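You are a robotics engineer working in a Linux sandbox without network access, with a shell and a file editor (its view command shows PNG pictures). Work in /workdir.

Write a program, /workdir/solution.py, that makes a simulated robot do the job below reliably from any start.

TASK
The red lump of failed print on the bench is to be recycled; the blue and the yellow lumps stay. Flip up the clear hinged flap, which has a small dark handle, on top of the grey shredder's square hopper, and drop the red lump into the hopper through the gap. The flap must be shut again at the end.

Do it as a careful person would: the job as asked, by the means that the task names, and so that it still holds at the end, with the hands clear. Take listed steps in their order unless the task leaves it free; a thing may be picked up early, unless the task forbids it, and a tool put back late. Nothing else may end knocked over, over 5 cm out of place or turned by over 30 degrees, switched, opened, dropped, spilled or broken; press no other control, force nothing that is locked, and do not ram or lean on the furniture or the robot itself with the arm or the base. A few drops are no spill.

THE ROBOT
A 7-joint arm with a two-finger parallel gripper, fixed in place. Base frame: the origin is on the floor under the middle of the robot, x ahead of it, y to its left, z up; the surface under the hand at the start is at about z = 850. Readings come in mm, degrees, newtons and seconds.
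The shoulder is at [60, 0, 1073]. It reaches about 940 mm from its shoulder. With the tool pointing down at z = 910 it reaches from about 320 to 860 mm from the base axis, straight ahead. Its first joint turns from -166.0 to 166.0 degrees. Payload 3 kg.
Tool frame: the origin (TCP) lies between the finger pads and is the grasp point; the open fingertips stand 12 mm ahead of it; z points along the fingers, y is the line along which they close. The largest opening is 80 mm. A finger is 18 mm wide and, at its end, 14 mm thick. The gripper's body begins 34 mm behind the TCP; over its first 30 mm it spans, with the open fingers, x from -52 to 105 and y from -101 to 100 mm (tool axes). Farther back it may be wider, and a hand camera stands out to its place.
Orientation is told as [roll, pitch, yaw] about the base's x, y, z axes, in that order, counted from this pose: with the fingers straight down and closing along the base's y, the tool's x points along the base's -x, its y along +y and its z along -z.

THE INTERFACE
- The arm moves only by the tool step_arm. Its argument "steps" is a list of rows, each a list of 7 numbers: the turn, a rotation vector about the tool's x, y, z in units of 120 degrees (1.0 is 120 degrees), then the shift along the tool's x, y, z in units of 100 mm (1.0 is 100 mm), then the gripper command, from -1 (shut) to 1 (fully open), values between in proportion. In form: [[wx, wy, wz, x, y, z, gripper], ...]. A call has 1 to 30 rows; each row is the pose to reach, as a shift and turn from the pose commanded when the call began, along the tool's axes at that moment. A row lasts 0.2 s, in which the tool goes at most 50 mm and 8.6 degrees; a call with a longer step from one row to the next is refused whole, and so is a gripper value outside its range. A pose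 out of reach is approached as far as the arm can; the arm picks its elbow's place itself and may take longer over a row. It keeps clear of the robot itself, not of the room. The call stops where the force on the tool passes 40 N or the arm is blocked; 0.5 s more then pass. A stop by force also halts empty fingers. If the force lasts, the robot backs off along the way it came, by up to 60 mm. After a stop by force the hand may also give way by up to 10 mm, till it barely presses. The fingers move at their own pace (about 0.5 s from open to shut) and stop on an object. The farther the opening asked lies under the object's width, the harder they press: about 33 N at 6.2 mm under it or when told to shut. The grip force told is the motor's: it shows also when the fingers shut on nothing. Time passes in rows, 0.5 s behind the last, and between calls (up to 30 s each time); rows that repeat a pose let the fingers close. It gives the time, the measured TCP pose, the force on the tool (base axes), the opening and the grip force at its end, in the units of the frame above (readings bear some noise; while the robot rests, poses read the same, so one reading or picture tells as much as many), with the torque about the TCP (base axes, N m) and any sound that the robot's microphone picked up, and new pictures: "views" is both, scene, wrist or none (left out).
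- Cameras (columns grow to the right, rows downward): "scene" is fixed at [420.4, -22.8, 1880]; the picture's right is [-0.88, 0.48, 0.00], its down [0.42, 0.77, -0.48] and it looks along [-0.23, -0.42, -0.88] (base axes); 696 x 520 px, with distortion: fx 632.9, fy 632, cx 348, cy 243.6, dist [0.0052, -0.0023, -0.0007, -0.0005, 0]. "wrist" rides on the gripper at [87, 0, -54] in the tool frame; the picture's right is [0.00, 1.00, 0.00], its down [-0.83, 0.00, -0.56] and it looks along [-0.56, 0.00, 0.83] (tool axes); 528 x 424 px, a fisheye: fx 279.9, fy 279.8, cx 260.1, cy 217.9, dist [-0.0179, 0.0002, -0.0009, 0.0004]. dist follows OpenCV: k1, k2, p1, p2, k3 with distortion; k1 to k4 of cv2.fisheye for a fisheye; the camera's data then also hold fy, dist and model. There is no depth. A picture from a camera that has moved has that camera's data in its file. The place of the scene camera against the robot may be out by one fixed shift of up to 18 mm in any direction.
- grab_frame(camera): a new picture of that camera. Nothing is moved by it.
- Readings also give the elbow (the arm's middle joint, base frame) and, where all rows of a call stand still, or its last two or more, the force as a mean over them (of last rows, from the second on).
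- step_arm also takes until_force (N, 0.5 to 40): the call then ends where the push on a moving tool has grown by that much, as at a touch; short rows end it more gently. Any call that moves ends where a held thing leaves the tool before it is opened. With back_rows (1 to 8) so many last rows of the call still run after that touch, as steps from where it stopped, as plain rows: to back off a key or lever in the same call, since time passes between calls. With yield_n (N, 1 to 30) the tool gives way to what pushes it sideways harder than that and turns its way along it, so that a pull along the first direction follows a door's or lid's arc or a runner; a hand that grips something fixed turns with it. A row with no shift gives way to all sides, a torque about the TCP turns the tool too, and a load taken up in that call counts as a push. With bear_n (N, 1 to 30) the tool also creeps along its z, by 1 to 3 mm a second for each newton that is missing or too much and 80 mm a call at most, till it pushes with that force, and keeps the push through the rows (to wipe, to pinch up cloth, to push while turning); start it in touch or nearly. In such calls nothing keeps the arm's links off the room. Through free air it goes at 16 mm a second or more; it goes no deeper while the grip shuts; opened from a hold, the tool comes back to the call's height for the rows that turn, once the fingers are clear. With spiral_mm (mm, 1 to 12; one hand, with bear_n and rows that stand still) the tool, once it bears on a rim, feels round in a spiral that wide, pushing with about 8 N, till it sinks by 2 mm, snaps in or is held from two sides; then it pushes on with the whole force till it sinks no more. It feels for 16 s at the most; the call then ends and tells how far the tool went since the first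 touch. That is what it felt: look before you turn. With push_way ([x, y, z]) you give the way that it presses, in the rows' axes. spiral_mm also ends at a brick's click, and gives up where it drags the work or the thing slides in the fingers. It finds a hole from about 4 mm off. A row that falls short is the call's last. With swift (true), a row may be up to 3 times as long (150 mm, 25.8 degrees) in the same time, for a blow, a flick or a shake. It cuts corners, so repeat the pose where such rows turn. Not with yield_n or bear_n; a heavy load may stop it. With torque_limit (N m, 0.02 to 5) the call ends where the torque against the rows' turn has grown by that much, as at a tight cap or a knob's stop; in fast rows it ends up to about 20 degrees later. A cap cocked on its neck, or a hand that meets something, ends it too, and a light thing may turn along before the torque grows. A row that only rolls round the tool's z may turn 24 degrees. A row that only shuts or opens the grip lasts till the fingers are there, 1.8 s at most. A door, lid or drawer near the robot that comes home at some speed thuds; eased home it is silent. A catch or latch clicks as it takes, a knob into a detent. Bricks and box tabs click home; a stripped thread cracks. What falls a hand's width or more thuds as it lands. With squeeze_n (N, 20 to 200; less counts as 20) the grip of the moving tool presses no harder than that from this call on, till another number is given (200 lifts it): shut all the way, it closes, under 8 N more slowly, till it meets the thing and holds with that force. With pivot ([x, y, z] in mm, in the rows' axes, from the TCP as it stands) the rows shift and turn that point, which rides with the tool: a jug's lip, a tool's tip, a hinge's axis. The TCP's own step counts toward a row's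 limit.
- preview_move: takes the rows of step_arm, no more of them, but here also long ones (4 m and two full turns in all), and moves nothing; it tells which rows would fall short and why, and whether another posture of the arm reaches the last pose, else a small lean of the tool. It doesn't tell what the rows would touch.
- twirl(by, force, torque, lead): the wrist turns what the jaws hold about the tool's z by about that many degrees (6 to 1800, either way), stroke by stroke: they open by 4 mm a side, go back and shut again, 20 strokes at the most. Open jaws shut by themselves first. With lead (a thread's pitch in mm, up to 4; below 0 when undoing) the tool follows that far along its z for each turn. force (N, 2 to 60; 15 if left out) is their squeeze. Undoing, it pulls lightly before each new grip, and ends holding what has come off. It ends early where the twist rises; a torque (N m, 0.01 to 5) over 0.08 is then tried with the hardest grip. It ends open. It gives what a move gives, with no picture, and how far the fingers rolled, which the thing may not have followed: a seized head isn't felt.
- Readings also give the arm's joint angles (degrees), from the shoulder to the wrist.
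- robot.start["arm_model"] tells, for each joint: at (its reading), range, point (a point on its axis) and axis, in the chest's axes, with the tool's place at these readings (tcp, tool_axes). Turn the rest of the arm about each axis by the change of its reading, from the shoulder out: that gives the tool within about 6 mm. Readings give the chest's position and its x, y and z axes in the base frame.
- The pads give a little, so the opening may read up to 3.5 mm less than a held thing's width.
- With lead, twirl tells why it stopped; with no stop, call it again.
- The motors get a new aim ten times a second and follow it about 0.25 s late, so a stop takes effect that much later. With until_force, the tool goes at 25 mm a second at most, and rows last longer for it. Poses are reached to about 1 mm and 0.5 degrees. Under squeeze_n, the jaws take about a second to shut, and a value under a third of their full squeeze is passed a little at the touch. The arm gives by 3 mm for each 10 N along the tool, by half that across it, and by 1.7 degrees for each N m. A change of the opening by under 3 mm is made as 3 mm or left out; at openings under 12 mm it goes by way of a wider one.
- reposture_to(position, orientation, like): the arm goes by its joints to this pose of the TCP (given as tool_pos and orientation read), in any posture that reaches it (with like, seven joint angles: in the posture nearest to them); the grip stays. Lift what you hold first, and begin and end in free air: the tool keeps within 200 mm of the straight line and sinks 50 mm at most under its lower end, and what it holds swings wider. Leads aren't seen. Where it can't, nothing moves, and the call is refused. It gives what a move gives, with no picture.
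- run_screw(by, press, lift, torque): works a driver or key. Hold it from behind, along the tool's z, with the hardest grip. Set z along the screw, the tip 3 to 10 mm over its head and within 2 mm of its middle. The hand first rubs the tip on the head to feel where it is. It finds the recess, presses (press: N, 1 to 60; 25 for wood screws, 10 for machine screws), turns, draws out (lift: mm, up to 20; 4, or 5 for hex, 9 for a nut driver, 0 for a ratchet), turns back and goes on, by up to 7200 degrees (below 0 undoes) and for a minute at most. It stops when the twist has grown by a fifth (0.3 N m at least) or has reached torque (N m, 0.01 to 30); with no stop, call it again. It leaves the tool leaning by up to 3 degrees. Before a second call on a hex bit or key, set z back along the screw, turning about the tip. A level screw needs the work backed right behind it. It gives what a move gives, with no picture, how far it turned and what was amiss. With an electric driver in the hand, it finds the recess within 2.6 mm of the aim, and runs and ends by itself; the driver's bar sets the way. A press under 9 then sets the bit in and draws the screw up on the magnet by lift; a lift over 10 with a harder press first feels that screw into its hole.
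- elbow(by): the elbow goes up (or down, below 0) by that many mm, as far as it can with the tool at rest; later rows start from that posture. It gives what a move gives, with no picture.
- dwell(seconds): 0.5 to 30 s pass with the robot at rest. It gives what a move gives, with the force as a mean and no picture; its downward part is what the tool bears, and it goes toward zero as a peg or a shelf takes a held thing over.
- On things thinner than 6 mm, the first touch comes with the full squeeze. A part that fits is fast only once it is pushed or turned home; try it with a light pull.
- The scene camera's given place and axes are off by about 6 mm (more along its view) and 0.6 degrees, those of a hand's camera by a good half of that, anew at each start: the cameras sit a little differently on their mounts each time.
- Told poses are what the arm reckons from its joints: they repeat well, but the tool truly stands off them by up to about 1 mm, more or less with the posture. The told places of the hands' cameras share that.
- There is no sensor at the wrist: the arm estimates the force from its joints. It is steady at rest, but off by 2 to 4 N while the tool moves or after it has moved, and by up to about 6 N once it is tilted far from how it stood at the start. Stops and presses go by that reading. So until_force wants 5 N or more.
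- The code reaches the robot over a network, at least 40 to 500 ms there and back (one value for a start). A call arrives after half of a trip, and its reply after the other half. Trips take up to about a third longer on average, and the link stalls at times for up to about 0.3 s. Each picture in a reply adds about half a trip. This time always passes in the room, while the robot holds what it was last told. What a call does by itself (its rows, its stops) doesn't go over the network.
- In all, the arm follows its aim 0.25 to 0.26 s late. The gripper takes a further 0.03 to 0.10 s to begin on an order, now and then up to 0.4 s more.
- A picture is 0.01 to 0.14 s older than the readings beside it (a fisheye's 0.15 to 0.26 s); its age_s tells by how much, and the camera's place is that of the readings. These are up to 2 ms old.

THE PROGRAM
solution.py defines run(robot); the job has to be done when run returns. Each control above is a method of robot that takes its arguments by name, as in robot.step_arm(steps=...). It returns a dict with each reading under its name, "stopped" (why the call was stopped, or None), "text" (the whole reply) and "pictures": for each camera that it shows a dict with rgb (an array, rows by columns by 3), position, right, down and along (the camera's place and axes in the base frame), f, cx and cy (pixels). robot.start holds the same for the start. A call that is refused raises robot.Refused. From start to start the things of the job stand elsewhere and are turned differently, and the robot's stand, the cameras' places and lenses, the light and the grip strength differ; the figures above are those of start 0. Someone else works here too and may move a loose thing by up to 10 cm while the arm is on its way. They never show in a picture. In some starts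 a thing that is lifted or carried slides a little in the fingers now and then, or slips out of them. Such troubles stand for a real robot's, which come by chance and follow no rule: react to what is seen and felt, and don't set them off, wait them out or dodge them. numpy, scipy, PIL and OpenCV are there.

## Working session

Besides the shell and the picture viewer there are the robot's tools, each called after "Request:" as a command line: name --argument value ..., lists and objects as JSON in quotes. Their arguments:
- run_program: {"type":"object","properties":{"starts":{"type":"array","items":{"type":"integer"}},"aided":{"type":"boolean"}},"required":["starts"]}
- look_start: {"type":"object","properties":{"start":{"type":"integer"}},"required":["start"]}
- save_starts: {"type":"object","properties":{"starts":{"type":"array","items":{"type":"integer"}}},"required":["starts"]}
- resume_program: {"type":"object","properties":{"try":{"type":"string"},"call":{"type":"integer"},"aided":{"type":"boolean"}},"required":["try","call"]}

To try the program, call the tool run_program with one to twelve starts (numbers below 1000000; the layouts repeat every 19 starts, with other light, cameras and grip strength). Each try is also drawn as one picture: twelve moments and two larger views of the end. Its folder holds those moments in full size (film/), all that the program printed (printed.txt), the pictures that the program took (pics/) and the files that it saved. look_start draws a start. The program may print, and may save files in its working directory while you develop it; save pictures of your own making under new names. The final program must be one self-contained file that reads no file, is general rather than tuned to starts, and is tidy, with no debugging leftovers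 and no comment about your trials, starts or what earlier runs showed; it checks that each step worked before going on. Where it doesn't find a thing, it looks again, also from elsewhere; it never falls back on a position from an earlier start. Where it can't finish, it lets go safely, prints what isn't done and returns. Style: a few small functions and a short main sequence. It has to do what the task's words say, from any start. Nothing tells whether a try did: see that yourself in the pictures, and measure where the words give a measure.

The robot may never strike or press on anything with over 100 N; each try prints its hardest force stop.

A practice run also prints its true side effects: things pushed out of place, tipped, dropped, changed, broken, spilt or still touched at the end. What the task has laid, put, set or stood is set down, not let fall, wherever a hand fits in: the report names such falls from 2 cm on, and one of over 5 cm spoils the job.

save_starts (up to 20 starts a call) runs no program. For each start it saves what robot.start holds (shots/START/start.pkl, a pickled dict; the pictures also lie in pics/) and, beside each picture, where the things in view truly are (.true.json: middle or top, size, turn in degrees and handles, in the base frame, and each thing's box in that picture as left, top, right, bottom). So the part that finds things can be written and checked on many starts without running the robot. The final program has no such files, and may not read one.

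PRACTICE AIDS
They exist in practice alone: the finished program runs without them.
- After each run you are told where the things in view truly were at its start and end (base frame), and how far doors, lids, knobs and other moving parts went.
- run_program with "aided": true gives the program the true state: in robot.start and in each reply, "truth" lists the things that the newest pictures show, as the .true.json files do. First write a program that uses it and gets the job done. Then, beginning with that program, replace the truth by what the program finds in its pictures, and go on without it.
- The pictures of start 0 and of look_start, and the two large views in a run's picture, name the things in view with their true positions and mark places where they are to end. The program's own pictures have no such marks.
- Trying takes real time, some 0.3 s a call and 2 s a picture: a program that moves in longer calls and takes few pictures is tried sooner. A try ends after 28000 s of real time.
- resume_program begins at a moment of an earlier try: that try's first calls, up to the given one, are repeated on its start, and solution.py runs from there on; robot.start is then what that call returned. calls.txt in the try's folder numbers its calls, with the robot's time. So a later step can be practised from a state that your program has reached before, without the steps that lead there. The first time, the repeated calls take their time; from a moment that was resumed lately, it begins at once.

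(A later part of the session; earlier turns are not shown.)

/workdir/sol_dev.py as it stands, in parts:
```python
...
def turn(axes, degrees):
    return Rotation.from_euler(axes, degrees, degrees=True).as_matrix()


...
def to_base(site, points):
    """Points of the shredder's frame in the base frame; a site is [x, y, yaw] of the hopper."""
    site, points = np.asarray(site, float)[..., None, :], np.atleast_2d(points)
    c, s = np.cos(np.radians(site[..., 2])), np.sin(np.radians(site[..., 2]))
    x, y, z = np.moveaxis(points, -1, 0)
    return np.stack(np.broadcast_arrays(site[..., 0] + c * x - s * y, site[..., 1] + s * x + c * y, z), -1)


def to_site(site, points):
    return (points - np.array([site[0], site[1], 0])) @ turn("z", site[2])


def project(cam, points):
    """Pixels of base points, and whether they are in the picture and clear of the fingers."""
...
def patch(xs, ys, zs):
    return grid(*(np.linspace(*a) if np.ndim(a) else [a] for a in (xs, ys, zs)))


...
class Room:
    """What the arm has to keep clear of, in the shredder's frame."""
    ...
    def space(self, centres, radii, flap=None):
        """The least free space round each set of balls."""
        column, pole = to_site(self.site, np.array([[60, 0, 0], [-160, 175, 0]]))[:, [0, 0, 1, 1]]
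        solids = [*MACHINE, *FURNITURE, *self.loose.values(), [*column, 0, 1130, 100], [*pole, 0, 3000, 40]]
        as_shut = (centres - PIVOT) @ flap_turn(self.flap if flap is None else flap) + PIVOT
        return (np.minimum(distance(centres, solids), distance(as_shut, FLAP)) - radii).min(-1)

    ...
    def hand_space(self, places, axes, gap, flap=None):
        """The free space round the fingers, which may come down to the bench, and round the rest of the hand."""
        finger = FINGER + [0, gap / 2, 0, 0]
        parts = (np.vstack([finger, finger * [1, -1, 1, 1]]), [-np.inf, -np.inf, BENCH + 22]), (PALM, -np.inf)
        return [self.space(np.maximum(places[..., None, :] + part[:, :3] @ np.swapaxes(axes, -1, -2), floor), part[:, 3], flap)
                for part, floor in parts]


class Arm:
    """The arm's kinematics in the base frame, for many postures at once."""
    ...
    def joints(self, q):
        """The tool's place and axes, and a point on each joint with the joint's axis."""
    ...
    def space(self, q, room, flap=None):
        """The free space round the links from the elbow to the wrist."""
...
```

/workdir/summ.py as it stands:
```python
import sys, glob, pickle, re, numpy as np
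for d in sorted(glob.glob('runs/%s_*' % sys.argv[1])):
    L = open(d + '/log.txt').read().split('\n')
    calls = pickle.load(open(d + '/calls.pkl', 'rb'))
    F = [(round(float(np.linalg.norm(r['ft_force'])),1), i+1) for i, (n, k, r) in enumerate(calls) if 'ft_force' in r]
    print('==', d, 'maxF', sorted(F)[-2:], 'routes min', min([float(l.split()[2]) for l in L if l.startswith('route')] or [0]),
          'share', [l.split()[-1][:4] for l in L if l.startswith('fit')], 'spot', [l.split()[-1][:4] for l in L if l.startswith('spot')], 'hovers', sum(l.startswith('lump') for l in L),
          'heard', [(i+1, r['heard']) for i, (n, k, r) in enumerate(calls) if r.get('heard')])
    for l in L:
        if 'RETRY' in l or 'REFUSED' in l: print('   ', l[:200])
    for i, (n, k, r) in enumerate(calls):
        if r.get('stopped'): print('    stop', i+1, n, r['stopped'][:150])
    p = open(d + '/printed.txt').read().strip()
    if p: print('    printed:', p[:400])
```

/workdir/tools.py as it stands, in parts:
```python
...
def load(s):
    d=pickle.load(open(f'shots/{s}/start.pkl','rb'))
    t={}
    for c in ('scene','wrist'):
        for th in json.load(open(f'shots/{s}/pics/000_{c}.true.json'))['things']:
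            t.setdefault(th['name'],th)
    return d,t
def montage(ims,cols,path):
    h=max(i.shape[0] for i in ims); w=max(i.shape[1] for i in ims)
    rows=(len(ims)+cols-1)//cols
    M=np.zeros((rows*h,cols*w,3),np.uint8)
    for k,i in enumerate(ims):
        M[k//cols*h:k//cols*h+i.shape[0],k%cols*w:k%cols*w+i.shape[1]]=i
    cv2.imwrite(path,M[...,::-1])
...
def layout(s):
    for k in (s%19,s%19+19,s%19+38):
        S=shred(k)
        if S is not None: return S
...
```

Request:
run_program --starts '[101,202,303,404,505,606,707,808,909,1010,1111,1212]'

```text
start 101: the program ran to its end; ended at 109 s after 66 calls; force stops 0; side effects: none; picture: runs/015_start101/film.png
truly, at the start (base frame, mm): failed print middle [276.0, 221.0, 863.0], turned -24.0 degrees; shredder hopper top [450.0, 300.0, 1015.0], turned -90.0 degrees; shredder lid middle [446.0, 300.0, 1101.0], turned to -0.0 degrees (shut 0.0, open 100.0); plastic shredder power switch middle [365.0, 422.0, 975.0], turned to 7.0 degrees (shut -7.0, open 7.0); plastic shredder run button middle [367.0, 472.0, 980.0], slid to -0.0 (shut 0.0, open 3.0); front shredder rotor middle [424.0, 300.0, 995.0], turned to 0.0 degrees (shut 0.0, open 360.0)
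truly, at the end (base frame, mm): failed print middle [450.0, 256.0, 1024.0], turned -90.0 degrees; shredder hopper top [450.0, 300.0, 1015.0], turned -90.0 degrees; shredder lid middle [446.0, 300.0, 1101.0], turned to -0.0 degrees (shut 0.0, open 100.0); front shredder rotor middle [424.0, 300.0, 995.0], turned to 0.0 degrees (shut 0.0, open 360.0); plastic shredder power switch middle [365.0, 422.0, 975.0], turned to 7.0 degrees (shut -7.0, open 7.0); rear shredder rotor middle [476.0, 300.0, 995.0], turned to 0.0 degrees (shut 0.0, open 360.0); plastic shredder run button middle [367.0, 472.0, 980.0], slid to -0.0 (shut 0.0, open 3.0); flake cup middle [450.0, 300.0, 891.0], turned -90.0 degrees; failed print middle [300.0, 382.0, 863.0], turned 50.0 degrees; failed print middle [240.0, 432.0, 863.0], turned 100.0 degrees
truly, parts that move: shredder lid turns from 0 (shut) to 100 (open) degrees: -0 at the start, -0 to 79.1 on the way, -0 at the end; plastic shredder power switch turns from -7 (shut) to 7 (open) degrees: 7 at the start, 7 to 7 on the way, 7 at the end; plastic shredder run button slides from 0 (shut) to 3 (open) mm: -0 at the start, -0 to -0 on the way, -0 at the end; front shredder rotor turns from 0 (shut) to 360 (open) degrees: 0 at the start, 0 to 0 on the way, 0 at the end; rear shredder rotor turns from 0 (shut) to 360 (open) degrees: 0 at the start, 0 to 0 on the way, 0 at the end

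start 202: the program ran to its end; ended at 121 s after 66 calls; force stops 0; side effects: none; picture: runs/015_start202/film.png
truly, at the start (base frame, mm): failed print middle [360.0, 579.0, 863.0], turned -48.0 degrees; shredder hopper top [601.0, 459.0, 1015.0], turned -45.0 degrees
truly, at the end (base frame, mm): failed print middle [609.0, 453.0, 1024.0], turned -97.0 degrees; shredder hopper top [601.0, 459.0, 1015.0], turned -45.0 degrees; shredder lid middle [598.0, 456.0, 1101.0], turned to -0.0 degrees (shut 0.0, open 100.0); front shredder rotor middle [583.0, 441.0, 995.0], turned to -0.0 degrees (shut 0.0, open 360.0); plastic shredder power switch middle [454.0, 485.0, 975.0], turned to 7.0 degrees (shut -7.0, open 7.0); rear shredder rotor middle [620.0, 478.0, 995.0], turned to 0.0 degrees (shut 0.0, open 360.0); plastic shredder run button middle [421.0, 522.0, 980.0], slid to -0.0 (shut 0.0, open 3.0); flake cup middle [601.0, 459.0, 891.0], turned -45.0 degrees
truly, parts that move: shredder lid turns from 0 (shut) to 100 (open) degrees: -0 at the start, -0 to 61.3 on the way, -0 at the end; front shredder rotor turns from 0 (shut) to 360 (open) degrees: 0 at the start, 0 to 0 on the way, -0 at the end; rear shredder rotor turns from 0 (shut) to 360 (open) degrees: 0 at the start, 0 to 0 on the way, 0 at the end; plastic shredder power switch turns from -7 (shut) to 7 (open) degrees: 7 at the start, 7 to 7 on the way, 7 at the end; plastic shredder run button slides from 0 (shut) to 3 (open) mm: -0 at the start, -0 to -0 on the way, -0 at the end

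start 303: the program ran to its end; ended at 96 s after 63 calls; force stops 0; side effects: none; picture: runs/015_start303/film.png
truly, at the start (base frame, mm): failed print middle [620.0, 313.0, 863.0], turned -63.0 degrees; shredder hopper top [350.0, 500.0, 1015.0], turned 0.0 degrees; shredder lid middle [350.0, 496.0, 1101.0], turned to -0.0 degrees (shut 0.0, open 100.0); plastic shredder run button middle [178.0, 417.0, 980.0], slid to -0.0 (shut 0.0, open 3.0); plastic shredder power switch middle [228.0, 415.0, 975.0], turned to 7.0 degrees (shut -7.0, open 7.0)
truly, at the end (base frame, mm): shredder lid middle [350.0, 496.0, 1101.0], turned to -0.0 degrees (shut 0.0, open 100.0); plastic shredder power switch middle [228.0, 415.0, 975.0], turned to 7.0 degrees (shut -7.0, open 7.0); rear shredder rotor middle [350.0, 526.0, 995.0], turned to 0.0 degrees (shut 0.0, open 360.0); plastic shredder run button middle [178.0, 417.0, 980.0], slid to -0.0 (shut 0.0, open 3.0); failed print middle [345.0, 350.0, 863.0], turned 140.0 degrees; flake cup middle [350.0, 500.0, 891.0], turned 0.0 degrees; failed print middle [295.0, 290.0, 863.0], turned -170.0 degrees
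truly, parts that move: shredder lid turns from 0 (shut) to 100 (open) degrees: -0 at the start, -0 to 78.9 on the way, -0 at the end; plastic shredder run button slides from 0 (shut) to 3 (open) mm: -0 at the start, -0 to -0 on the way, -0 at the end; plastic shredder power switch turns from -7 (shut) to 7 (open) degrees: 7 at the start, 7 to 7 on the way, 7 at the end; front shredder rotor turns from 0 (shut) to 360 (open) degrees: 0 at the start, 0 to 0 on the way, 0 at the end; rear shredder rotor turns from 0 (shut) to 360 (open) degrees: 0 at the start, 0 to 0 on the way, 0 at the end; filament extruder heater switch turns from -7 (shut) to 7 (open) degrees: -7 at the start, -7 to -7 on the way, -7 at the end; filament extruder auger switch turns from -7 (shut) to 7 (open) degrees: -7 at the start, -7 to -7 on the way, -7 at the end

start 404: the program ran to its end; ended at 109 s after 66 calls; force stops 0; side effects: none; picture: runs/015_start404/film.png
truly, at the start (base frame, mm): failed print middle [45.0, 727.0, 863.0], turned -107.0 degrees; shredder hopper top [177.0, 742.0, 1015.0], turned -45.0 degrees
truly, at the end (base frame, mm): failed print middle [159.0, 760.0, 1024.0], turned -175.0 degrees; shredder hopper top [177.0, 742.0, 1015.0], turned -45.0 degrees; shredder lid middle [174.0, 739.0, 1101.0], turned to -0.0 degrees (shut 0.0, open 100.0); front shredder rotor middle [158.0, 724.0, 995.0], turned to 0.0 degrees (shut 0.0, open 360.0); plastic shredder power switch middle [30.0, 768.0, 975.0], turned to 7.0 degrees (shut -7.0, open 7.0); rear shredder rotor middle [195.0, 761.0, 995.0], turned to -0.0 degrees (shut 0.0, open 360.0); plastic shredder run button middle [-4.0, 805.0, 980.0], slid to -0.0 (shut 0.0, open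 3.0); flake cup middle [177.0, 742.0, 891.0], turned -45.0 degrees
truly, parts that move: shredder lid turns from 0 (shut) to 100 (open) degrees: -0 at the start, -0 to 61 on the way, -0 at the end; front shredder rotor turns from 0 (shut) to 360 (open) degrees: 0 at the start, 0 to 0 on the way, 0 at the end; rear shredder rotor turns from 0 (shut) to 360 (open) degrees: 0 at the start, 0 to 0 on the way, -0 at the end; plastic shredder power switch turns from -7 (shut) to 7 (open) degrees: 7 at the start, 7 to 7 on the way, 7 at the end; plastic shredder run button slides from 0 (shut) to 3 (open) mm: -0 at the start, -0 to -0 on the way, -0 at the end

start 505: the program ran to its end; ended at 107 s after 68 calls; force stops 0; side effects: none; picture: runs/015_start505/film.png
truly, at the start (base frame, mm): failed print middle [296.0, 237.0, 863.0], turned 141.0 degrees; shredder hopper top [450.0, 300.0, 1015.0], turned -90.0 degrees; shredder lid middle [446.0, 300.0, 1101.0], turned to -0.0 degrees (shut 0.0, open 100.0); plastic shredder run button middle [367.0, 472.0, 980.0], slid to -0.0 (shut 0.0, open 3.0); plastic shredder power switch middle [365.0, 422.0, 975.0], turned to 7.0 degrees (shut -7.0, open 7.0); front shredder rotor middle [424.0, 300.0, 995.0], turned to 0.0 degrees (shut 0.0, open 360.0); rear shredder rotor middle [476.0, 300.0, 995.0], turned to 0.0 degrees (shut 0.0, open 360.0)
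truly, at the end (base frame, mm): failed print middle [450.0, 305.0, 1024.0], turned 39.0 degrees; shredder hopper top [450.0, 300.0, 1015.0], turned -90.0 degrees; shredder lid middle [446.0, 300.0, 1101.0], turned to -0.0 degrees (shut 0.0, open 100.0); front shredder rotor middle [424.0, 300.0, 995.0], turned to 0.0 degrees (shut 0.0, open 360.0); plastic shredder power switch middle [365.0, 422.0, 975.0], turned to 7.0 degrees (shut -7.0, open 7.0); rear shredder rotor middle [476.0, 300.0, 995.0], turned to 0.0 degrees (shut 0.0, open 360.0); plastic shredder run button middle [367.0, 472.0, 980.0], slid to -0.0 (shut 0.0, open 3.0); flake cup middle [450.0, 300.0, 891.0], turned -90.0 degrees; failed print middle [300.0, 415.0, 863.0], turned 50.0 degrees
truly, parts that move: shredder lid turns from 0 (shut) to 100 (open) degrees: -0 at the start, -0 to 79.5 on the way, -0 at the end; plastic shredder run button slides from 0 (shut) to 3 (open) mm: -0 at the start, -0 to -0 on the way, -0 at the end; plastic shredder power switch turns from -7 (shut) to 7 (open) degrees: 7 at the start, 7 to 7 on the way, 7 at the end; front shredder rotor turns from 0 (shut) to 360 (open) degrees: 0 at the start, 0 to 0 on the way, 0 at the end; rear shredder rotor turns from 0 (shut) to 360 (open) degrees: 0 at the start, 0 to 0 on the way, 0 at the end

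start 606: the program ran to its end; ended at 0 s after 0 calls; force stops 0; side effects: none; picture: runs/015_start606/film.png
truly, at the start (base frame, mm): failed print middle [607.0, 484.0, 863.0], turned 16.0 degrees; shredder hopper top [318.0, 530.0, 1015.0], turned 45.0 degrees; shredder lid middle [321.0, 527.0, 1101.0], turned to -0.0 degrees (shut 0.0, open 100.0)
truly, at the end (base frame, mm): failed print middle [607.0, 484.0, 863.0], turned 16.0 degrees; shredder hopper top [318.0, 530.0, 1015.0], turned 45.0 degrees; shredder lid middle [321.0, 527.0, 1101.0], turned to -0.0 degrees (shut 0.0, open 100.0)
truly, parts that move: shredder lid turns from 0 (shut) to 100 (open) degrees: -0 at the start, -0 to -0 on the way, -0 at the end
Not done: finding the shredder, and so the whole job (the arm can't get to look at it).

start 707: the program ran to its end; ended at 122 s after 68 calls; force stops 0; side effects: none; picture: runs/015_start707/film.png
truly, at the start (base frame, mm): failed print middle [192.0, -239.0, 863.0], turned -76.0 degrees; shredder hopper top [530.0, -177.0, 1015.0], turned -135.0 degrees
truly, at the end (base frame, mm): failed print middle [509.0, -199.0, 1024.0], turned 98.0 degrees; shredder lid middle [527.0, -173.0, 1101.0], turned to -0.0 degrees (shut 0.0, open 100.0); plastic shredder power switch middle [556.0, -30.0, 975.0], turned to 7.0 degrees (shut -7.0, open 7.0); rear shredder rotor middle [549.0, -195.0, 995.0], turned to -0.1 degrees (shut 0.0, open 360.0); plastic shredder run button middle [593.0, 4.0, 980.0], slid to -0.0 (shut 0.0, open 3.0); failed print middle [426.0, -68.0, 863.0], turned 5.0 degrees; flake cup middle [530.0, -177.0, 891.0], turned -135.0 degrees; failed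 print middle [419.0, 9.0, 863.0], turned 55.0 degrees
truly, parts that move: shredder lid turns from 0 (shut) to 100 (open) degrees: -0 at the start, -0 to 79.1 on the way, -0 at the end; front shredder rotor turns from 0 (shut) to 360 (open) degrees: 0 at the start, 0 to 0 on the way, 0 at the end; rear shredder rotor turns from 0 (shut) to 360 (open) degrees: 0 at the start, -0.1 to 0 on the way, -0.1 at the end; plastic shredder power switch turns from -7 (shut) to 7 (open) degrees: 7 at the start, 7 to 7 on the way, 7 at the end; plastic shredder run button slides from 0 (shut) to 3 (open) mm: -0 at the start, -0 to -0 on the way, -0 at the end; filament extruder heater switch turns from -7 (shut) to 7 (open) degrees: -7 at the start, -7 to -7 on the way, -7 at the end; filament extruder auger switch turns from -7 (shut) to 7 (open) degrees: -7 at the start, -7 to -7 on the way, -7 at the end

start 808: the program ran to its end; ended at 104 s after 65 calls; force stops 0; side effects: none; picture: runs/015_start808/film.png
truly, at the start (base frame, mm): failed print middle [345.0, 597.0, 863.0], turned 49.0 degrees; shredder hopper top [106.0, 672.0, 1015.0], turned 45.0 degrees; shredder lid middle [109.0, 669.0, 1101.0], turned to -0.0 degrees (shut 0.0, open 100.0); plastic shredder run button middle [43.0, 491.0, 980.0], slid to -0.0 (shut 0.0, open 3.0); plastic shredder power switch middle [80.0, 525.0, 975.0], turned to 7.0 degrees (shut -7.0, open 7.0); front shredder rotor middle [124.0, 653.0, 995.0], turned to 0.0 degrees (shut 0.0, open 360.0); rear shredder rotor middle [88.0, 690.0, 995.0], turned to 0.0 degrees (shut 0.0, open 360.0)
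truly, at the end (base frame, mm): failed print middle [106.0, 671.0, 1024.0], turned 45.0 degrees; shredder hopper top [106.0, 672.0, 1015.0], turned 45.0 degrees; shredder lid middle [109.0, 669.0, 1101.0], turned to -0.0 degrees (shut 0.0, open 100.0); front shredder rotor middle [124.0, 653.0, 995.0], turned to 0.0 degrees (shut 0.0, open 360.0); plastic shredder power switch middle [80.0, 525.0, 975.0], turned to 7.0 degrees (shut -7.0, open 7.0); rear shredder rotor middle [88.0, 690.0, 995.0], turned to -0.0 degrees (shut 0.0, open 360.0); plastic shredder run button middle [43.0, 491.0, 980.0], slid to -0.0 (shut 0.0, open 3.0); failed print middle [215.0, 569.0, 863.0], turned -175.0 degrees; flake cup middle [106.0, 672.0, 891.0], turned 45.0 degrees; failed print middle [222.0, 491.0, 863.0], turned -125.0 degrees
truly, parts that move: shredder lid turns from 0 (shut) to 100 (open) degrees: -0 at the start, -0 to 75.2 on the way, -0 at the end; plastic shredder run button slides from 0 (shut) to 3 (open) mm: -0 at the start, -0 to -0 on the way, -0 at the end; plastic shredder power switch turns from -7 (shut) to 7 (open) degrees: 7 at the start, 7 to 7 on the way, 7 at the end; front shredder rotor turns from 0 (shut) to 360 (open) degrees: 0 at the start, 0 to 0 on the way, 0 at the end; rear shredder rotor turns from 0 (shut) to 360 (open) degrees: 0 at the start, 0 to 0 on the way, -0 at the end; filament extruder heater switch turns from -7 (shut) to 7 (open) degrees: -7 at the start, -7 to -7 on the way, -7 at the end

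start 909: the program ran to its end; ended at 109 s after 66 calls; force stops 0; side effects: none; picture: runs/015_start909/film.png
truly, at the start (base frame, mm): failed print middle [570.0, 460.0, 863.0], turned -11.0 degrees; shredder hopper top [700.0, 250.0, 1015.0], turned -90.0 degrees
truly, at the end (base frame, mm): failed print middle [698.0, 248.0, 1025.0], turned -23.0 degrees; shredder lid middle [696.0, 250.0, 1101.0], turned to -0.0 degrees (shut 0.0, open 100.0); front shredder rotor middle [674.0, 250.0, 995.0], turned to 0.0 degrees (shut 0.0, open 360.0); plastic shredder power switch middle [615.0, 372.0, 975.0], turned to 7.0 degrees (shut -7.0, open 7.0); rear shredder rotor middle [726.0, 250.0, 995.0], turned to -0.0 degrees (shut 0.0, open 360.0); plastic shredder run button middle [617.0, 422.0, 980.0], slid to -0.0 (shut 0.0, open 3.0); flake cup middle [700.0, 250.0, 891.0], turned -90.0 degrees; failed print middle [550.0, 337.0, 863.0], turned 50.0 degrees
truly, parts that move: shredder lid turns from 0 (shut) to 100 (open) degrees: -0 at the start, -0 to 63.6 on the way, -0 at the end; front shredder rotor turns from 0 (shut) to 360 (open) degrees: 0 at the start, 0 to 0 on the way, 0 at the end; plastic shredder power switch turns from -7 (shut) to 7 (open) degrees: 7 at the start, 7 to 7 on the way, 7 at the end; plastic shredder run button slides from 0 (shut) to 3 (open) mm: -0 at the start, -0 to -0 on the way, -0 at the end; rear shredder rotor turns from 0 (shut) to 360 (open) degrees: 0 at the start, 0 to 0 on the way, -0 at the end

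start 1010: the program ran to its end; ended at 120 s after 62 calls; force stops 0; side effects: none; picture: runs/015_start1010/film.png
truly, at the start (base frame, mm): failed print middle [632.0, 404.0, 863.0], turned 61.0 degrees; shredder hopper top [350.0, 600.0, 1015.0], turned 0.0 degrees
truly, at the end (base frame, mm): failed print middle [363.0, 600.0, 1024.0], turned 0.0 degrees; shredder hopper top [350.0, 600.0, 1015.0], turned 0.0 degrees; shredder lid middle [350.0, 596.0, 1101.0], turned to -0.0 degrees (shut 0.0, open 100.0); front shredder rotor middle [350.0, 574.0, 995.0], turned to -0.0 degrees (shut 0.0, open 360.0); plastic shredder power switch middle [228.0, 515.0, 975.0], turned to 7.0 degrees (shut -7.0, open 7.0); rear shredder rotor middle [350.0, 626.0, 995.0], turned to 0.0 degrees (shut 0.0, open 360.0); plastic shredder run button middle [178.0, 517.0, 980.0], slid to -0.0 (shut 0.0, open 3.0); failed print middle [345.0, 450.0, 863.0], turned 140.0 degrees; flake cup middle [350.0, 600.0, 891.0], turned 0.0 degrees; failed print middle [295.0, 390.0, 863.0], turned -170.0 degrees
truly, parts that move: shredder lid turns from 0 (shut) to 100 (open) degrees: -0 at the start, -0 to 69.6 on the way, -0 at the end; front shredder rotor turns from 0 (shut) to 360 (open) degrees: 0 at the start, 0 to 0 on the way, -0 at the end; plastic shredder power switch turns from -7 (shut) to 7 (open) degrees: 7 at the start, 7 to 7 on the way, 7 at the end; rear shredder rotor turns from 0 (shut) to 360 (open) degrees: 0 at the start, 0 to 0 on the way, 0 at the end; plastic shredder run button slides from 0 (shut) to 3 (open) mm: -0 at the start, -0 to -0 on the way, -0 at the end; filament extruder heater switch turns from -7 (shut) to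 7 (open) degrees: -7 at the start, -7 to -7 on the way, -7 at the end; filament extruder auger switch turns from -7 (shut) to 7 (open) degrees: -7 at the start, -7 to -7 on the way, -7 at the end

start 1111: the program ran to its end; ended at 101 s after 64 calls; force stops 0; side effects: none; picture: runs/015_start1111/film.png
truly, at the start (base frame, mm): failed print middle [257.0, 301.0, 863.0], turned -70.0 degrees; shredder hopper top [500.0, 250.0, 1015.0], turned -90.0 degrees
truly, at the end (base frame, mm): failed print middle [501.0, 257.0, 1024.0], turned -40.0 degrees; shredder hopper top [500.0, 250.0, 1015.0], turned -90.0 degrees; shredder lid middle [496.0, 250.0, 1101.0], turned to -0.0 degrees (shut 0.0, open 100.0); front shredder rotor middle [474.0, 250.0, 995.0], turned to -0.0 degrees (shut 0.0, open 360.0); plastic shredder power switch middle [415.0, 372.0, 975.0], turned to 7.0 degrees (shut -7.0, open 7.0); rear shredder rotor middle [526.0, 250.0, 995.0], turned to 0.0 degrees (shut 0.0, open 360.0); plastic shredder run button middle [417.0, 422.0, 980.0], slid to -0.0 (shut 0.0, open 3.0); flake cup middle [500.0, 250.0, 891.0], turned -90.0 degrees
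truly, parts that move: shredder lid turns from 0 (shut) to 100 (open) degrees: -0 at the start, -0 to 78.7 on the way, -0 at the end; front shredder rotor turns from 0 (shut) to 360 (open) degrees: 0 at the start, 0 to 0 on the way, -0 at the end; rear shredder rotor turns from 0 (shut) to 360 (open) degrees: 0 at the start, 0 to 0 on the way, 0 at the end; plastic shredder power switch turns from -7 (shut) to 7 (open) degrees: 7 at the start, 7 to 7 on the way, 7 at the end; plastic shredder run button slides from 0 (shut) to 3 (open) mm: -0 at the start, -0 to -0 on the way, -0 at the end

start 1212: the program ran to its end; ended at 117 s after 67 calls; force stops 0; side effects: none; picture: runs/015_start1212/film.png
truly, at the start (base frame, mm): failed print middle [444.0, -48.0, 863.0], turned 115.0 degrees; shredder hopper top [530.0, -106.0, 1015.0], turned -135.0 degrees; shredder lid middle [527.0, -103.0, 1101.0], turned to -0.0 degrees (shut 0.0, open 100.0); front shredder rotor middle [512.0, -88.0, 995.0], turned to 0.0 degrees (shut 0.0, open 360.0); rear shredder rotor middle [549.0, -124.0, 995.0], turned to 0.0 degrees (shut 0.0, open 360.0); plastic shredder power switch middle [556.0, 41.0, 975.0], turned to 7.0 degrees (shut -7.0, open 7.0)
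truly, at the end (base frame, mm): shredder lid middle [527.0, -103.0, 1101.0], turned to -0.0 degrees (shut 0.0, open 100.0); plastic shredder power switch middle [556.0, 41.0, 975.0], turned to 7.0 degrees (shut -7.0, open 7.0); rear shredder rotor middle [549.0, -124.0, 995.0], turned to 0.0 degrees (shut 0.0, open 360.0); plastic shredder run button middle [593.0, 74.0, 980.0], slid to -0.0 (shut 0.0, open 3.0); flake cup middle [530.0, -106.0, 891.0], turned -135.0 degrees; failed print middle [477.0, 53.0, 863.0], turned 5.0 degrees; failed print middle [470.0, 131.0, 863.0], turned 55.0 degrees
truly, parts that move: shredder lid turns from 0 (shut) to 100 (open) degrees: -0 at the start, -0 to 79 on the way, -0 at the end; front shredder rotor turns from 0 (shut) to 360 (open) degrees: 0 at the start, 0 to 0 on the way, 0 at the end; rear shredder rotor turns from 0 (shut) to 360 (open) degrees: 0 at the start, 0 to 0 on the way, 0 at the end; plastic shredder power switch turns from -7 (shut) to 7 (open) degrees: 7 at the start, 7 to 7 on the way, 7 at the end; plastic shredder run button slides from 0 (shut) to 3 (open) mm: -0 at the start, -0 to -0 on the way, -0 at the end
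```

```bash
cd /workdir && python3 summ.py 015 2>&1 | cut -c1-200; cat runs/015_start606/log.txt | head -30
```

```text
== runs/015_start101 maxF [(6.9, 21), (8.6, 59)] routes min 1.08 share ['0.96'] spot ['0.75'] hovers 1 heard [(60, 'click')]
== runs/015_start1010 maxF [(11.0, 54), (13.5, 55)] routes min 1.23 share ['0.96'] spot ['0.83'] hovers 1 heard [(56, 'click')]
== runs/015_start1111 maxF [(10.8, 58), (12.6, 57)] routes min 1.07 share ['0.92'] spot ['0.80'] hovers 1 heard [(58, 'click')]
== runs/015_start1212 maxF [(6.5, 61), (8.8, 60)] routes min 0.77 share ['0.93'] spot ['0.84'] hovers 1 heard [(61, 'click')]
== runs/015_start202 maxF [(5.9, 57), (7.2, 58)] routes min 1.05 share ['0.98'] spot ['0.86'] hovers 1 heard [(59, 'click')]
== runs/015_start303 maxF [(9.2, 57), (10.8, 56)] routes min 1.04 share ['0.97'] spot ['0.86'] hovers 1 heard [(57, 'click')]
== runs/015_start404 maxF [(9.8, 58), (13.4, 59)] routes min 1.16 share ['0.92'] spot ['0.86'] hovers 1 heard [(60, 'click')]
== runs/015_start505 maxF [(4.3, 61), (7.4, 60)] routes min 1.09 share ['0.97'] spot ['0.83'] hovers 1 heard [(61, 'click')]
== runs/015_start606 maxF [] routes min -17.0 share [] spot ['0.75', '0.75', '0.75'] hovers 0 heard []
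    RETRY finding the shredder, and so the whole job the arm can't get to look at it
    RETRY finding the shredder, and so the whole job the arm can't get to look at it
    RETRY finding the shredder, and so the whole job the arm can't get to look at it
    printed: Not done: finding the shredder, and so the whole job (the arm can't get to look at it).
== runs/015_start707 maxF [(9.6, 60), (9.7, 61)] routes min 1.01 share ['0.95'] spot ['0.85'] hovers 1 heard [(61, 'click')]
== runs/015_start808 maxF [(8.9, 59), (10.8, 58)] routes min 1.02 share ['0.96'] spot ['0.78'] hovers 1 heard [(59, 'click')]
== runs/015_start909 maxF [(9.0, 59), (9.4, 58)] routes min 1.0 share ['0.95'] spot ['0.85'] hovers 1 heard [(59, 'click')]
spot [311.  528.   43.6] 0.7515344501738428
route 81 -17.0
route 81 -17.0
route 81 -17.0
route 81 -17.0
route 81 -17.0
route 81 -17.0
route 81 -17.0
route 81 -17.0
route 81 -17.0
route 63 -17.0
route 81 -17.0
route 81 -17.0
route 81 -17.0
route 81 -17.0
route 81 -17.0
route 81 -17.0
route 81 -17.0
route 81 -17.0
RETRY finding the shredder, and so the whole job the arm can't get to look at it
spot [311.  528.   43.6] 0.7515344501738428
route 81 -17.0
route 81 -17.0
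route 81 -17.0
route 81 -17.0
route 81 -17.0
route 81 -17.0
route 81 -17.0
route 81 -17.0
route 81 -17.0
```

Request:
save_starts --starts '[606]'

```text
shots/606: start.pkl, pics/000_scene.true.json, pics/000_wrist.true.json
```

View /workdir/runs/015_start606/film.png

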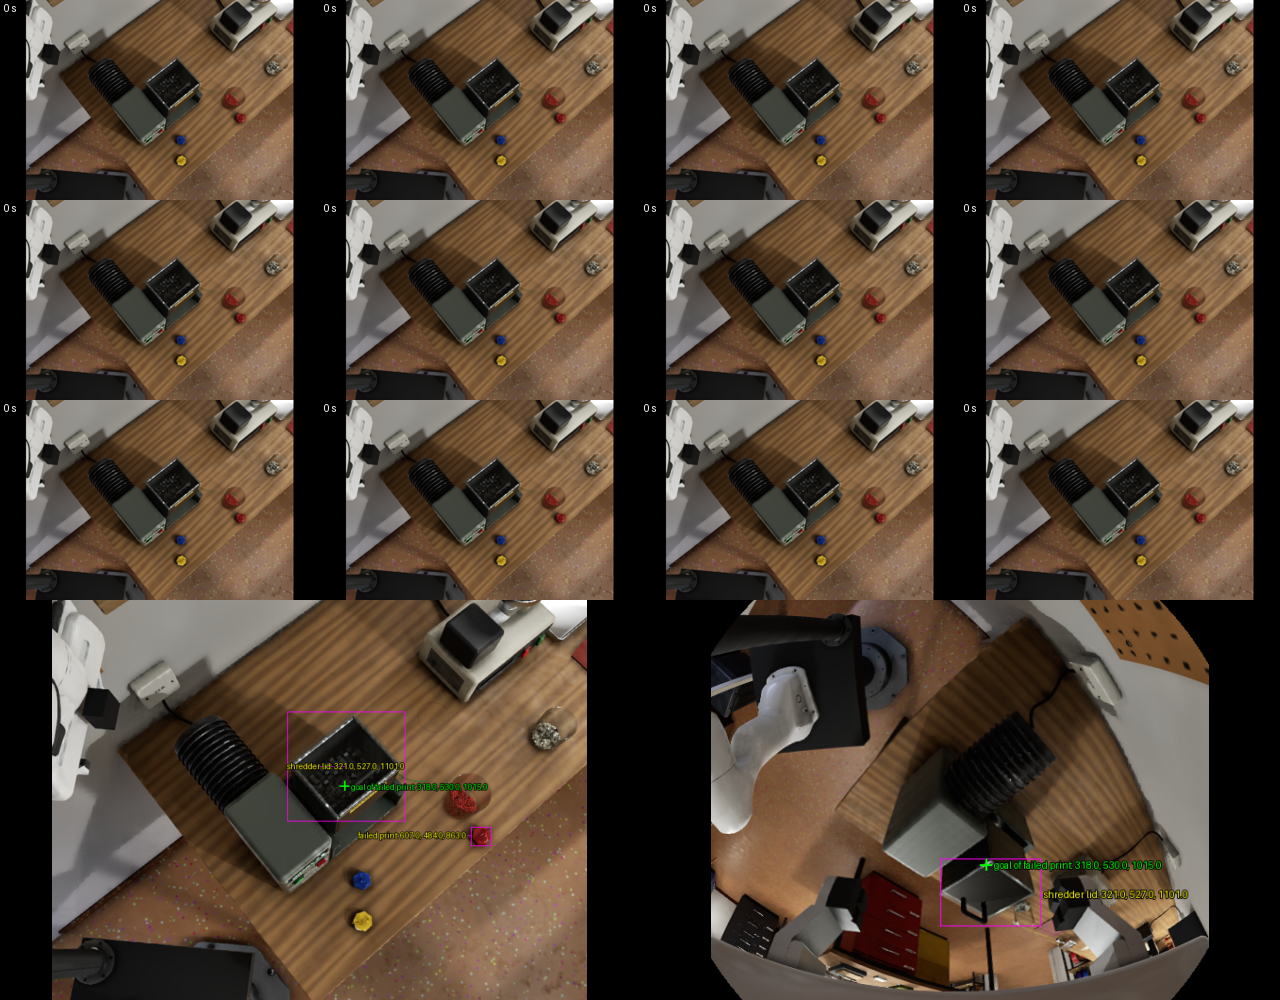

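```bash
cd /workdir && cat tools.py | head -40; cat > t_start.py <<'EOF'
from tools import *
import sol_dev as D, glob, sys
np.set_printoptions(suppress=True,precision=0,linewidth=200)
for s in sorted(int(p.split('/')[1]) for p in glob.glob('shots/*')):
    d,t=load(s); S=layout(s); arm=D.Arm(d); room=D.Room(S); q=np.array([d['joint angles']])
    at,f,pts,_=arm.joints(q); a=D.to_site(S,at)
    sp=np.r_[np.ravel(room.hand_space(a,D.turn('z',-S[2])@f,80)),arm.space(q,room)]
    print(s,s%19,q[0],'base',at[0],'site',a[0],'space',sp)
EOF
python3 t_start.py
```

```text
import pickle, json, numpy as np, cv2
def load(s):
    d=pickle.load(open(f'shots/{s}/start.pkl','rb'))
    t={}
    for c in ('scene','wrist'):
        for th in json.load(open(f'shots/{s}/pics/000_{c}.true.json'))['things']:
            t.setdefault(th['name'],th)
    return d,t
def montage(ims,cols,path):
    h=max(i.shape[0] for i in ims); w=max(i.shape[1] for i in ims)
    rows=(len(ims)+cols-1)//cols
    M=np.zeros((rows*h,cols*w,3),np.uint8)
    for k,i in enumerate(ims):
        M[k//cols*h:k//cols*h+i.shape[0],k%cols*w:k%cols*w+i.shape[1]]=i
    cv2.imwrite(path,M[...,::-1])
def shred(s):
    d,t=load(s)
    if 'shredder hopper' in t:
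        h=t['shredder hopper']; return np.array([h['top'][0],h['top'][1],h['yaw']])
    if 'shredder lid' in t:
        l=t['shredder lid']; p=np.array(l['pivot'][:2]); q=np.array(l['handles'][0][:2]); b=(p-q)/np.linalg.norm(p-q)
        return np.r_[p-66*b, np.degrees(np.arctan2(-b[0],b[1]))]
def Rz(a):
    a=np.radians(a); return np.array([[np.cos(a),-np.sin(a),0],[np.sin(a),np.cos(a),0],[0,0,1]])
from scipy.spatial.transform import Rotation as Rot
R0=np.diag([-1.,1,-1])
def rot(o): return Rot.from_euler('xyz',o,degrees=True).as_matrix()@R0
def proj(c,P):
    P=np.asarray(P,float); d=P-np.array(c['position'])
    x,y,z=d@np.array(c['right']),d@np.array(c['down']),d@np.array(c['along'])
    k=c['dist']
    if c['model']=='fisheye':
        r=np.hypot(x,y)+1e-9; t=np.arctan2(r,z); s=t*(1+k[0]*t**2+k[1]*t**4+k[2]*t**6+k[3]*t**8)/r
        u,v=x*s,y*s
    else:
        x,y=x/z,y/z; r2=x*x+y*y; s=1+k[0]*r2+k[1]*r2**2+k[4]*r2**3
        u=x*s+2*k[2]*x*y+k[3]*(r2+2*x*x); v=y*s+k[2]*(r2+2*y*y)+2*k[3]*x*y
    return np.stack([c['cx']+c['f']*u,c['cy']+c['fy']*v],-1)
def plane(c,o,ex,ey,xr,yr,s=3,grid=20,gamma=0.7):
    xs=np.arange(xr[0],xr[1],1/s); ys=np.arange(yr[0],yr[1],1/s)
0 0 [-95. -14.  -2.  91.  -0. 103. -97.] base [   3. -446. 1358.] site [ 247.   -4. 1358.] space [143. 108. 132.]
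1 1 [ -2. -21.  -6.  90.  -2. 111.  -8.] base [ 436.  -69. 1406.] site [ 369.  -64. 1406.] space [258. 217. 125.]
2 2 [  9. -36.   6. 112.   4. 104.  15.] base [ 367.  109. 1342.] site [ 191.  -83. 1342.] space [224. 235.  54.]
3 3 [  9. -15.   6.  83.   2. 112.  15.] base [ 456.  120. 1412.] site [ 106. -480. 1412.] space [400. 397. 128.]
4 4 [-65. -20.  -4.  89.  -2. 111. -70.] base [ 184. -367. 1405.] site [ 379. -110. 1405.] space [263. 231. 121.]
5 5 [  44.   77.  145.  108.  -50.  134. -185.] base [ -84.  325. 1309.] site [ 110. -480. 1309.] space [68. 35. 75.]
6 6 [ 55. -16.   3.  96.   1. 100.  58.] base [ 290.  380. 1343.] site [ -80. -160. 1343.] space [224. 263. 118.]
7 7 [ 74. -12.   6.  84.   1. 108.  80.] base [ 128.  438. 1391.] site [ 112. -372. 1391.] space [302. 269. 104.]
8 8 [ 37. -20.   5.  91.   2. 109.  42.] base [ 341.  275. 1394.] site [  25. -109. 1394.] space [254. 262. 108.]
9 9 [ 65. -24.   5. 101.   2. 102.  70.] base [ 181.  376. 1352.] site [-126. -319. 1352.] space [318. 260. 113.]
10 10 [ 33. -26.   4. 104.   2. 101.  36.] base [ 365.  238. 1342.] site [-124. -490. 1342.] space [321. 333. 102.]
11 11 [ 61. -10.   1.  81.   0. 108.  63.] base [ 266.  405. 1390.] site [-105. -184. 1390.] space [278. 316. 116.]
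12 12 [ 40. -28.   6. 108.   3. 100.  45.] base [ 313.  280. 1331.] site [ -77. -331. 1331.] space [302. 311. 109.]
13 13 [ 68. -14.   4.  90.   1. 104.  73.] base [ 186.  427. 1367.] site [-127. -264. 1367.] space [309. 298. 118.]
14 14 [ 66. -18.   4. 103.   1.  96.  70.] base [ 202.  418. 1311.] site [-168. -248. 1311.] space [269. 286. 127.]
15 15 [-16. -21.  -3. 105.  -1.  96. -19.] base [ 459. -146. 1313.] site [  78.  -22. 1313.] space [167. 142. 128.]
16 16 [ -9. -32.  -6. 113.  -3.  99. -15.] base [ 402. -117. 1318.] site [ 367. -298. 1318.] space [299. 290.  75.]
17 17 [  1. -25.   4. 105.   2. 100.   5.] base [ 450.   46. 1335.] site [-249. -435. 1335.] space [342. 321.  89.]
18 18 [ 29. -10.   3.  84.   1. 106.  32.] base [ 448.  248. 1376.] site [  98. -252. 1376.] space [284. 302. 134.]
19 0 [-78. -27.  -4. 109.  -2.  98. -82.] base [ 101. -386. 1321.] site [ 149.  -64. 1321.] space [204. 168.  82.]
20 1 [  9. -30.   9.  99.   5. 111.  18.] base [ 369.  135. 1394.] site [ 165. -131. 1394.] space [272. 284.  65.]
21 2 [  2. -34.   7. 114.   4. 100.   8.] base [ 397.   76. 1321.] site [ 224.  -53. 1321.] space [212. 206.  49.]
22 3 [ 72. -19.   6.  88.   2. 111.  78.] base [ 131.  389. 1405.] site [-219. -211. 1405.] space [278. 232.  92.]
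23 4 [ 10. -16.   4.  87.   1. 109.  14.] base [ 460.  112. 1397.] site [-155. -254. 1397.] space [315. 331. 124.]
24 5 [ 48. -43.  52. 105.  34. 103. 100.] base [-226.  343. 1285.] site [  -3. -568. 1285.] space [77. 43. -2.]
25 6 [ 62. -22.  20. 100.   7. 100.  81.] base [  71.  421. 1337.] site [-121. -379. 1337.] space [247. 215.  47.]
26 7 [  6. -32.   8. 101.   5. 110.  14.] base [ 365.  113. 1389.] site [ 437. -135. 1389.] space [289. 288.  56.]
27 8 [ 43. -13.   4.  94.   1.  99.  47.] base [ 370.  345. 1336.] site [ -45.  -80. 1336.] space [192. 233. 118.]
28 9 [ 76.  -9.   2.  83.   0. 105.  78.] base [ 152.  461. 1372.] site [-211. -348. 1372.] space [334. 301. 110.]
29 10 [ 41. -15.   3.  91.   1. 104.  44.] base [ 374.  309. 1365.] site [ -67. -447. 1365.] space [374. 380. 118.]
30 11 [  1. -22.   5.  93.   2. 108.   6.] base [ 444.   53. 1388.] site [ 247.   -6. 1388.] space [200. 159. 104.]
31 12 [ 35. -34.   6. 111.   3. 103.  41.] base [ 300.  236. 1342.] site [ -55. -371. 1342.] space [281. 298. 105.]
32 13 [ 72. -16.   3.  91.   1. 105.  75.] base [ 163.  419. 1370.] site [-119. -287. 1370.] space [321. 276. 118.]
33 14 [ 26. -25.   6.  94.   3. 110.  32.] base [ 359.  212. 1396.] site [  38.  -91. 1396.] space [253. 244.  94.]
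34 15 [-53. -22.  -5.  92.  -2. 110. -58.] base [ 244. -330. 1400.] site [ 361.  -44. 1400.] space [196. 164. 120.]
35 16 [ 16. -21.   6.  89.   2. 112.  22.] base [ 407.  160. 1408.] site [  90. -293. 1408.] space [356. 377. 101.]
36 17 [ 47. -21.   6.  88.   2. 113.  54.] base [ 268.  312. 1414.] site [-189. -119. 1414.] space [271. 239. 113.]
37 18 [  4. -23.   6. 105.   2.  98.  10.] base [ 461.   84. 1324.] site [ 111. -416. 1324.] space [347. 323.  94.]
38 0 [-17. -24.  -7.  99.  -3. 104. -24.] base [ 406. -176. 1363.] site [-156. -274. 1363.] space [303. 315. 118.]
39 1 [ 14. -12.   2.  97.   0.  95.  16.] base [ 519.  131. 1308.] site [ 169.   19. 1308.] space [179. 134. 134.]
40 2 [  0. -18.  -3. 103.  -1.  96.  -3.] base [ 499.  -28. 1311.] site [ 328.   49. 1311.] space [149. 104. 104.]
41 3 [ 38. -18.   2. 100.   1.  98.  40.] base [ 392.  285. 1329.] site [  42. -315. 1329.] space [284. 287. 115.]
42 4 [-51.  -6.  -4.  86.  -0. 100. -55.] base [ 347. -411. 1336.] site [ 295.   36. 1336.] space [117.  84. 119.]
43 5 [  46.   52.  121.   83.  -50.  118. -209.] base [-161.  458. 1323.] site [ -38. -440. 1323.] space [177. 142.  83.]
44 6 [ 29. -23.   6.  97.   2. 106.  35.] base [ 370.  238. 1371.] site [  62.  -80. 1371.] space [227. 233.  99.]
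45 7 [74. -9.  7. 94.  1. 96. 81.] base [ 126.  488. 1312.] site [  62. -374. 1312.] space [332. 300. 107.]
46 8 [ 14. -20.   3. 101.   1.  98.  17.] base [ 464.  133. 1330.] site [ 167.   14. 1330.] space [180. 139. 109.]
47 9 [ 11. -21.   6.  96.   2. 104.  17.] base [ 443.  136. 1366.] site [ 114.  -57. 1366.] space [221. 210. 102.]
48 10 [73. -2.  1. 84.  0. 98. 74.] base [ 208.  509. 1318.] site [ -43. -187. 1318.] space [199. 227. 103.]
49 11 [ 77. -13.   3.  97.   1.  96.  80.] base [ 141.  464. 1313.] site [-164. -309. 1313.] space [313. 296. 119.]
50 12 [82. -4.  6. 86.  0. 98. 88.] base [  79.  519. 1321.] site [-411. -327. 1321.] space [322. 289.  94.]
51 13 [ 66. -19.   6.  87.   2. 112.  72.] base [ 169.  374. 1411.] site [ -74. -281. 1411.] space [306. 250. 109.]
52 14 [ 60. -13.   3.  90.   1. 103.  63.] base [ 261.  409. 1358.] site [-159. -189. 1358.] space [263. 291. 116.]
53 15 [ -4. -34.  -6. 115.  -4.  99. -10.] base [ 397.  -86. 1313.] site [  80. -108. 1313.] space [183. 223.  66.]
54 16 [ 14. -29.   6. 103.   3. 106.  20.] base [ 389.  140. 1367.] site [ 110. -311. 1367.] space [325. 330.  76.]
55 17 [ 57. -18.  31. 104.  10.  92.  88.] base [  12.  464. 1285.] site [-263.  170. 1285.] space [ 58. -18.   3.]
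56 18 [ 53. -28.   4. 112.   2.  96.  56.] base [ 262.  328. 1306.] site [ -88. -172. 1306.] space [183. 213. 131.]
606 17 [ 95. -12.   2.  92.   0. 100.  97.] base [   1.  467. 1338.] site [-269.  179. 1338.] space [  5. -18.   5.]
```

```bash
cd /workdir && cat > t_shelf.py <<'EOF'
from tools import *
import sol_dev as D, glob, sys
ims=[]; cand=[]
for s in sorted(int(p.split('/')[1]) for p in glob.glob('shots/*')):
    d,t=load(s); S=layout(s)
    for name,c in d['pictures'].items():
        px,seen=D.project(c,D.to_base(S,D.patch((-260,0,4),(200,370,3),1450)))
        if seen.mean()>0.3: cand.append((seen.mean(),s,name))
cand.sort(reverse=True); print(cand[:12])
for _,s,name in cand[:4]:
    d,t=load(s); S=layout(s); c=d['pictures'][name]; im=c['rgb'].copy()
    for x in range(-300,101,100):
        px,_=D.project(c,D.to_base(S,D.patch(x,(200,380,10),1450))); cv2.polylines(im,[px.astype(np.int32)],False,(0,255,0) if x else (255,0,255),1)
    for y in (200,300):
        px,_=D.project(c,D.to_base(S,D.patch((-300,100,10),y,1450))); cv2.polylines(im,[px.astype(np.int32)],False,(0,255,255),1)
    cv2.putText(im,str(s),(5,20),0,0.7,(255,255,0),2); ims.append(im)
montage(ims,2,'pics/shelf.png')
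EOF
python3 t_shelf.py
```

```text
[(np.float64(0.6666666666666666), 17, 'scene')]
```

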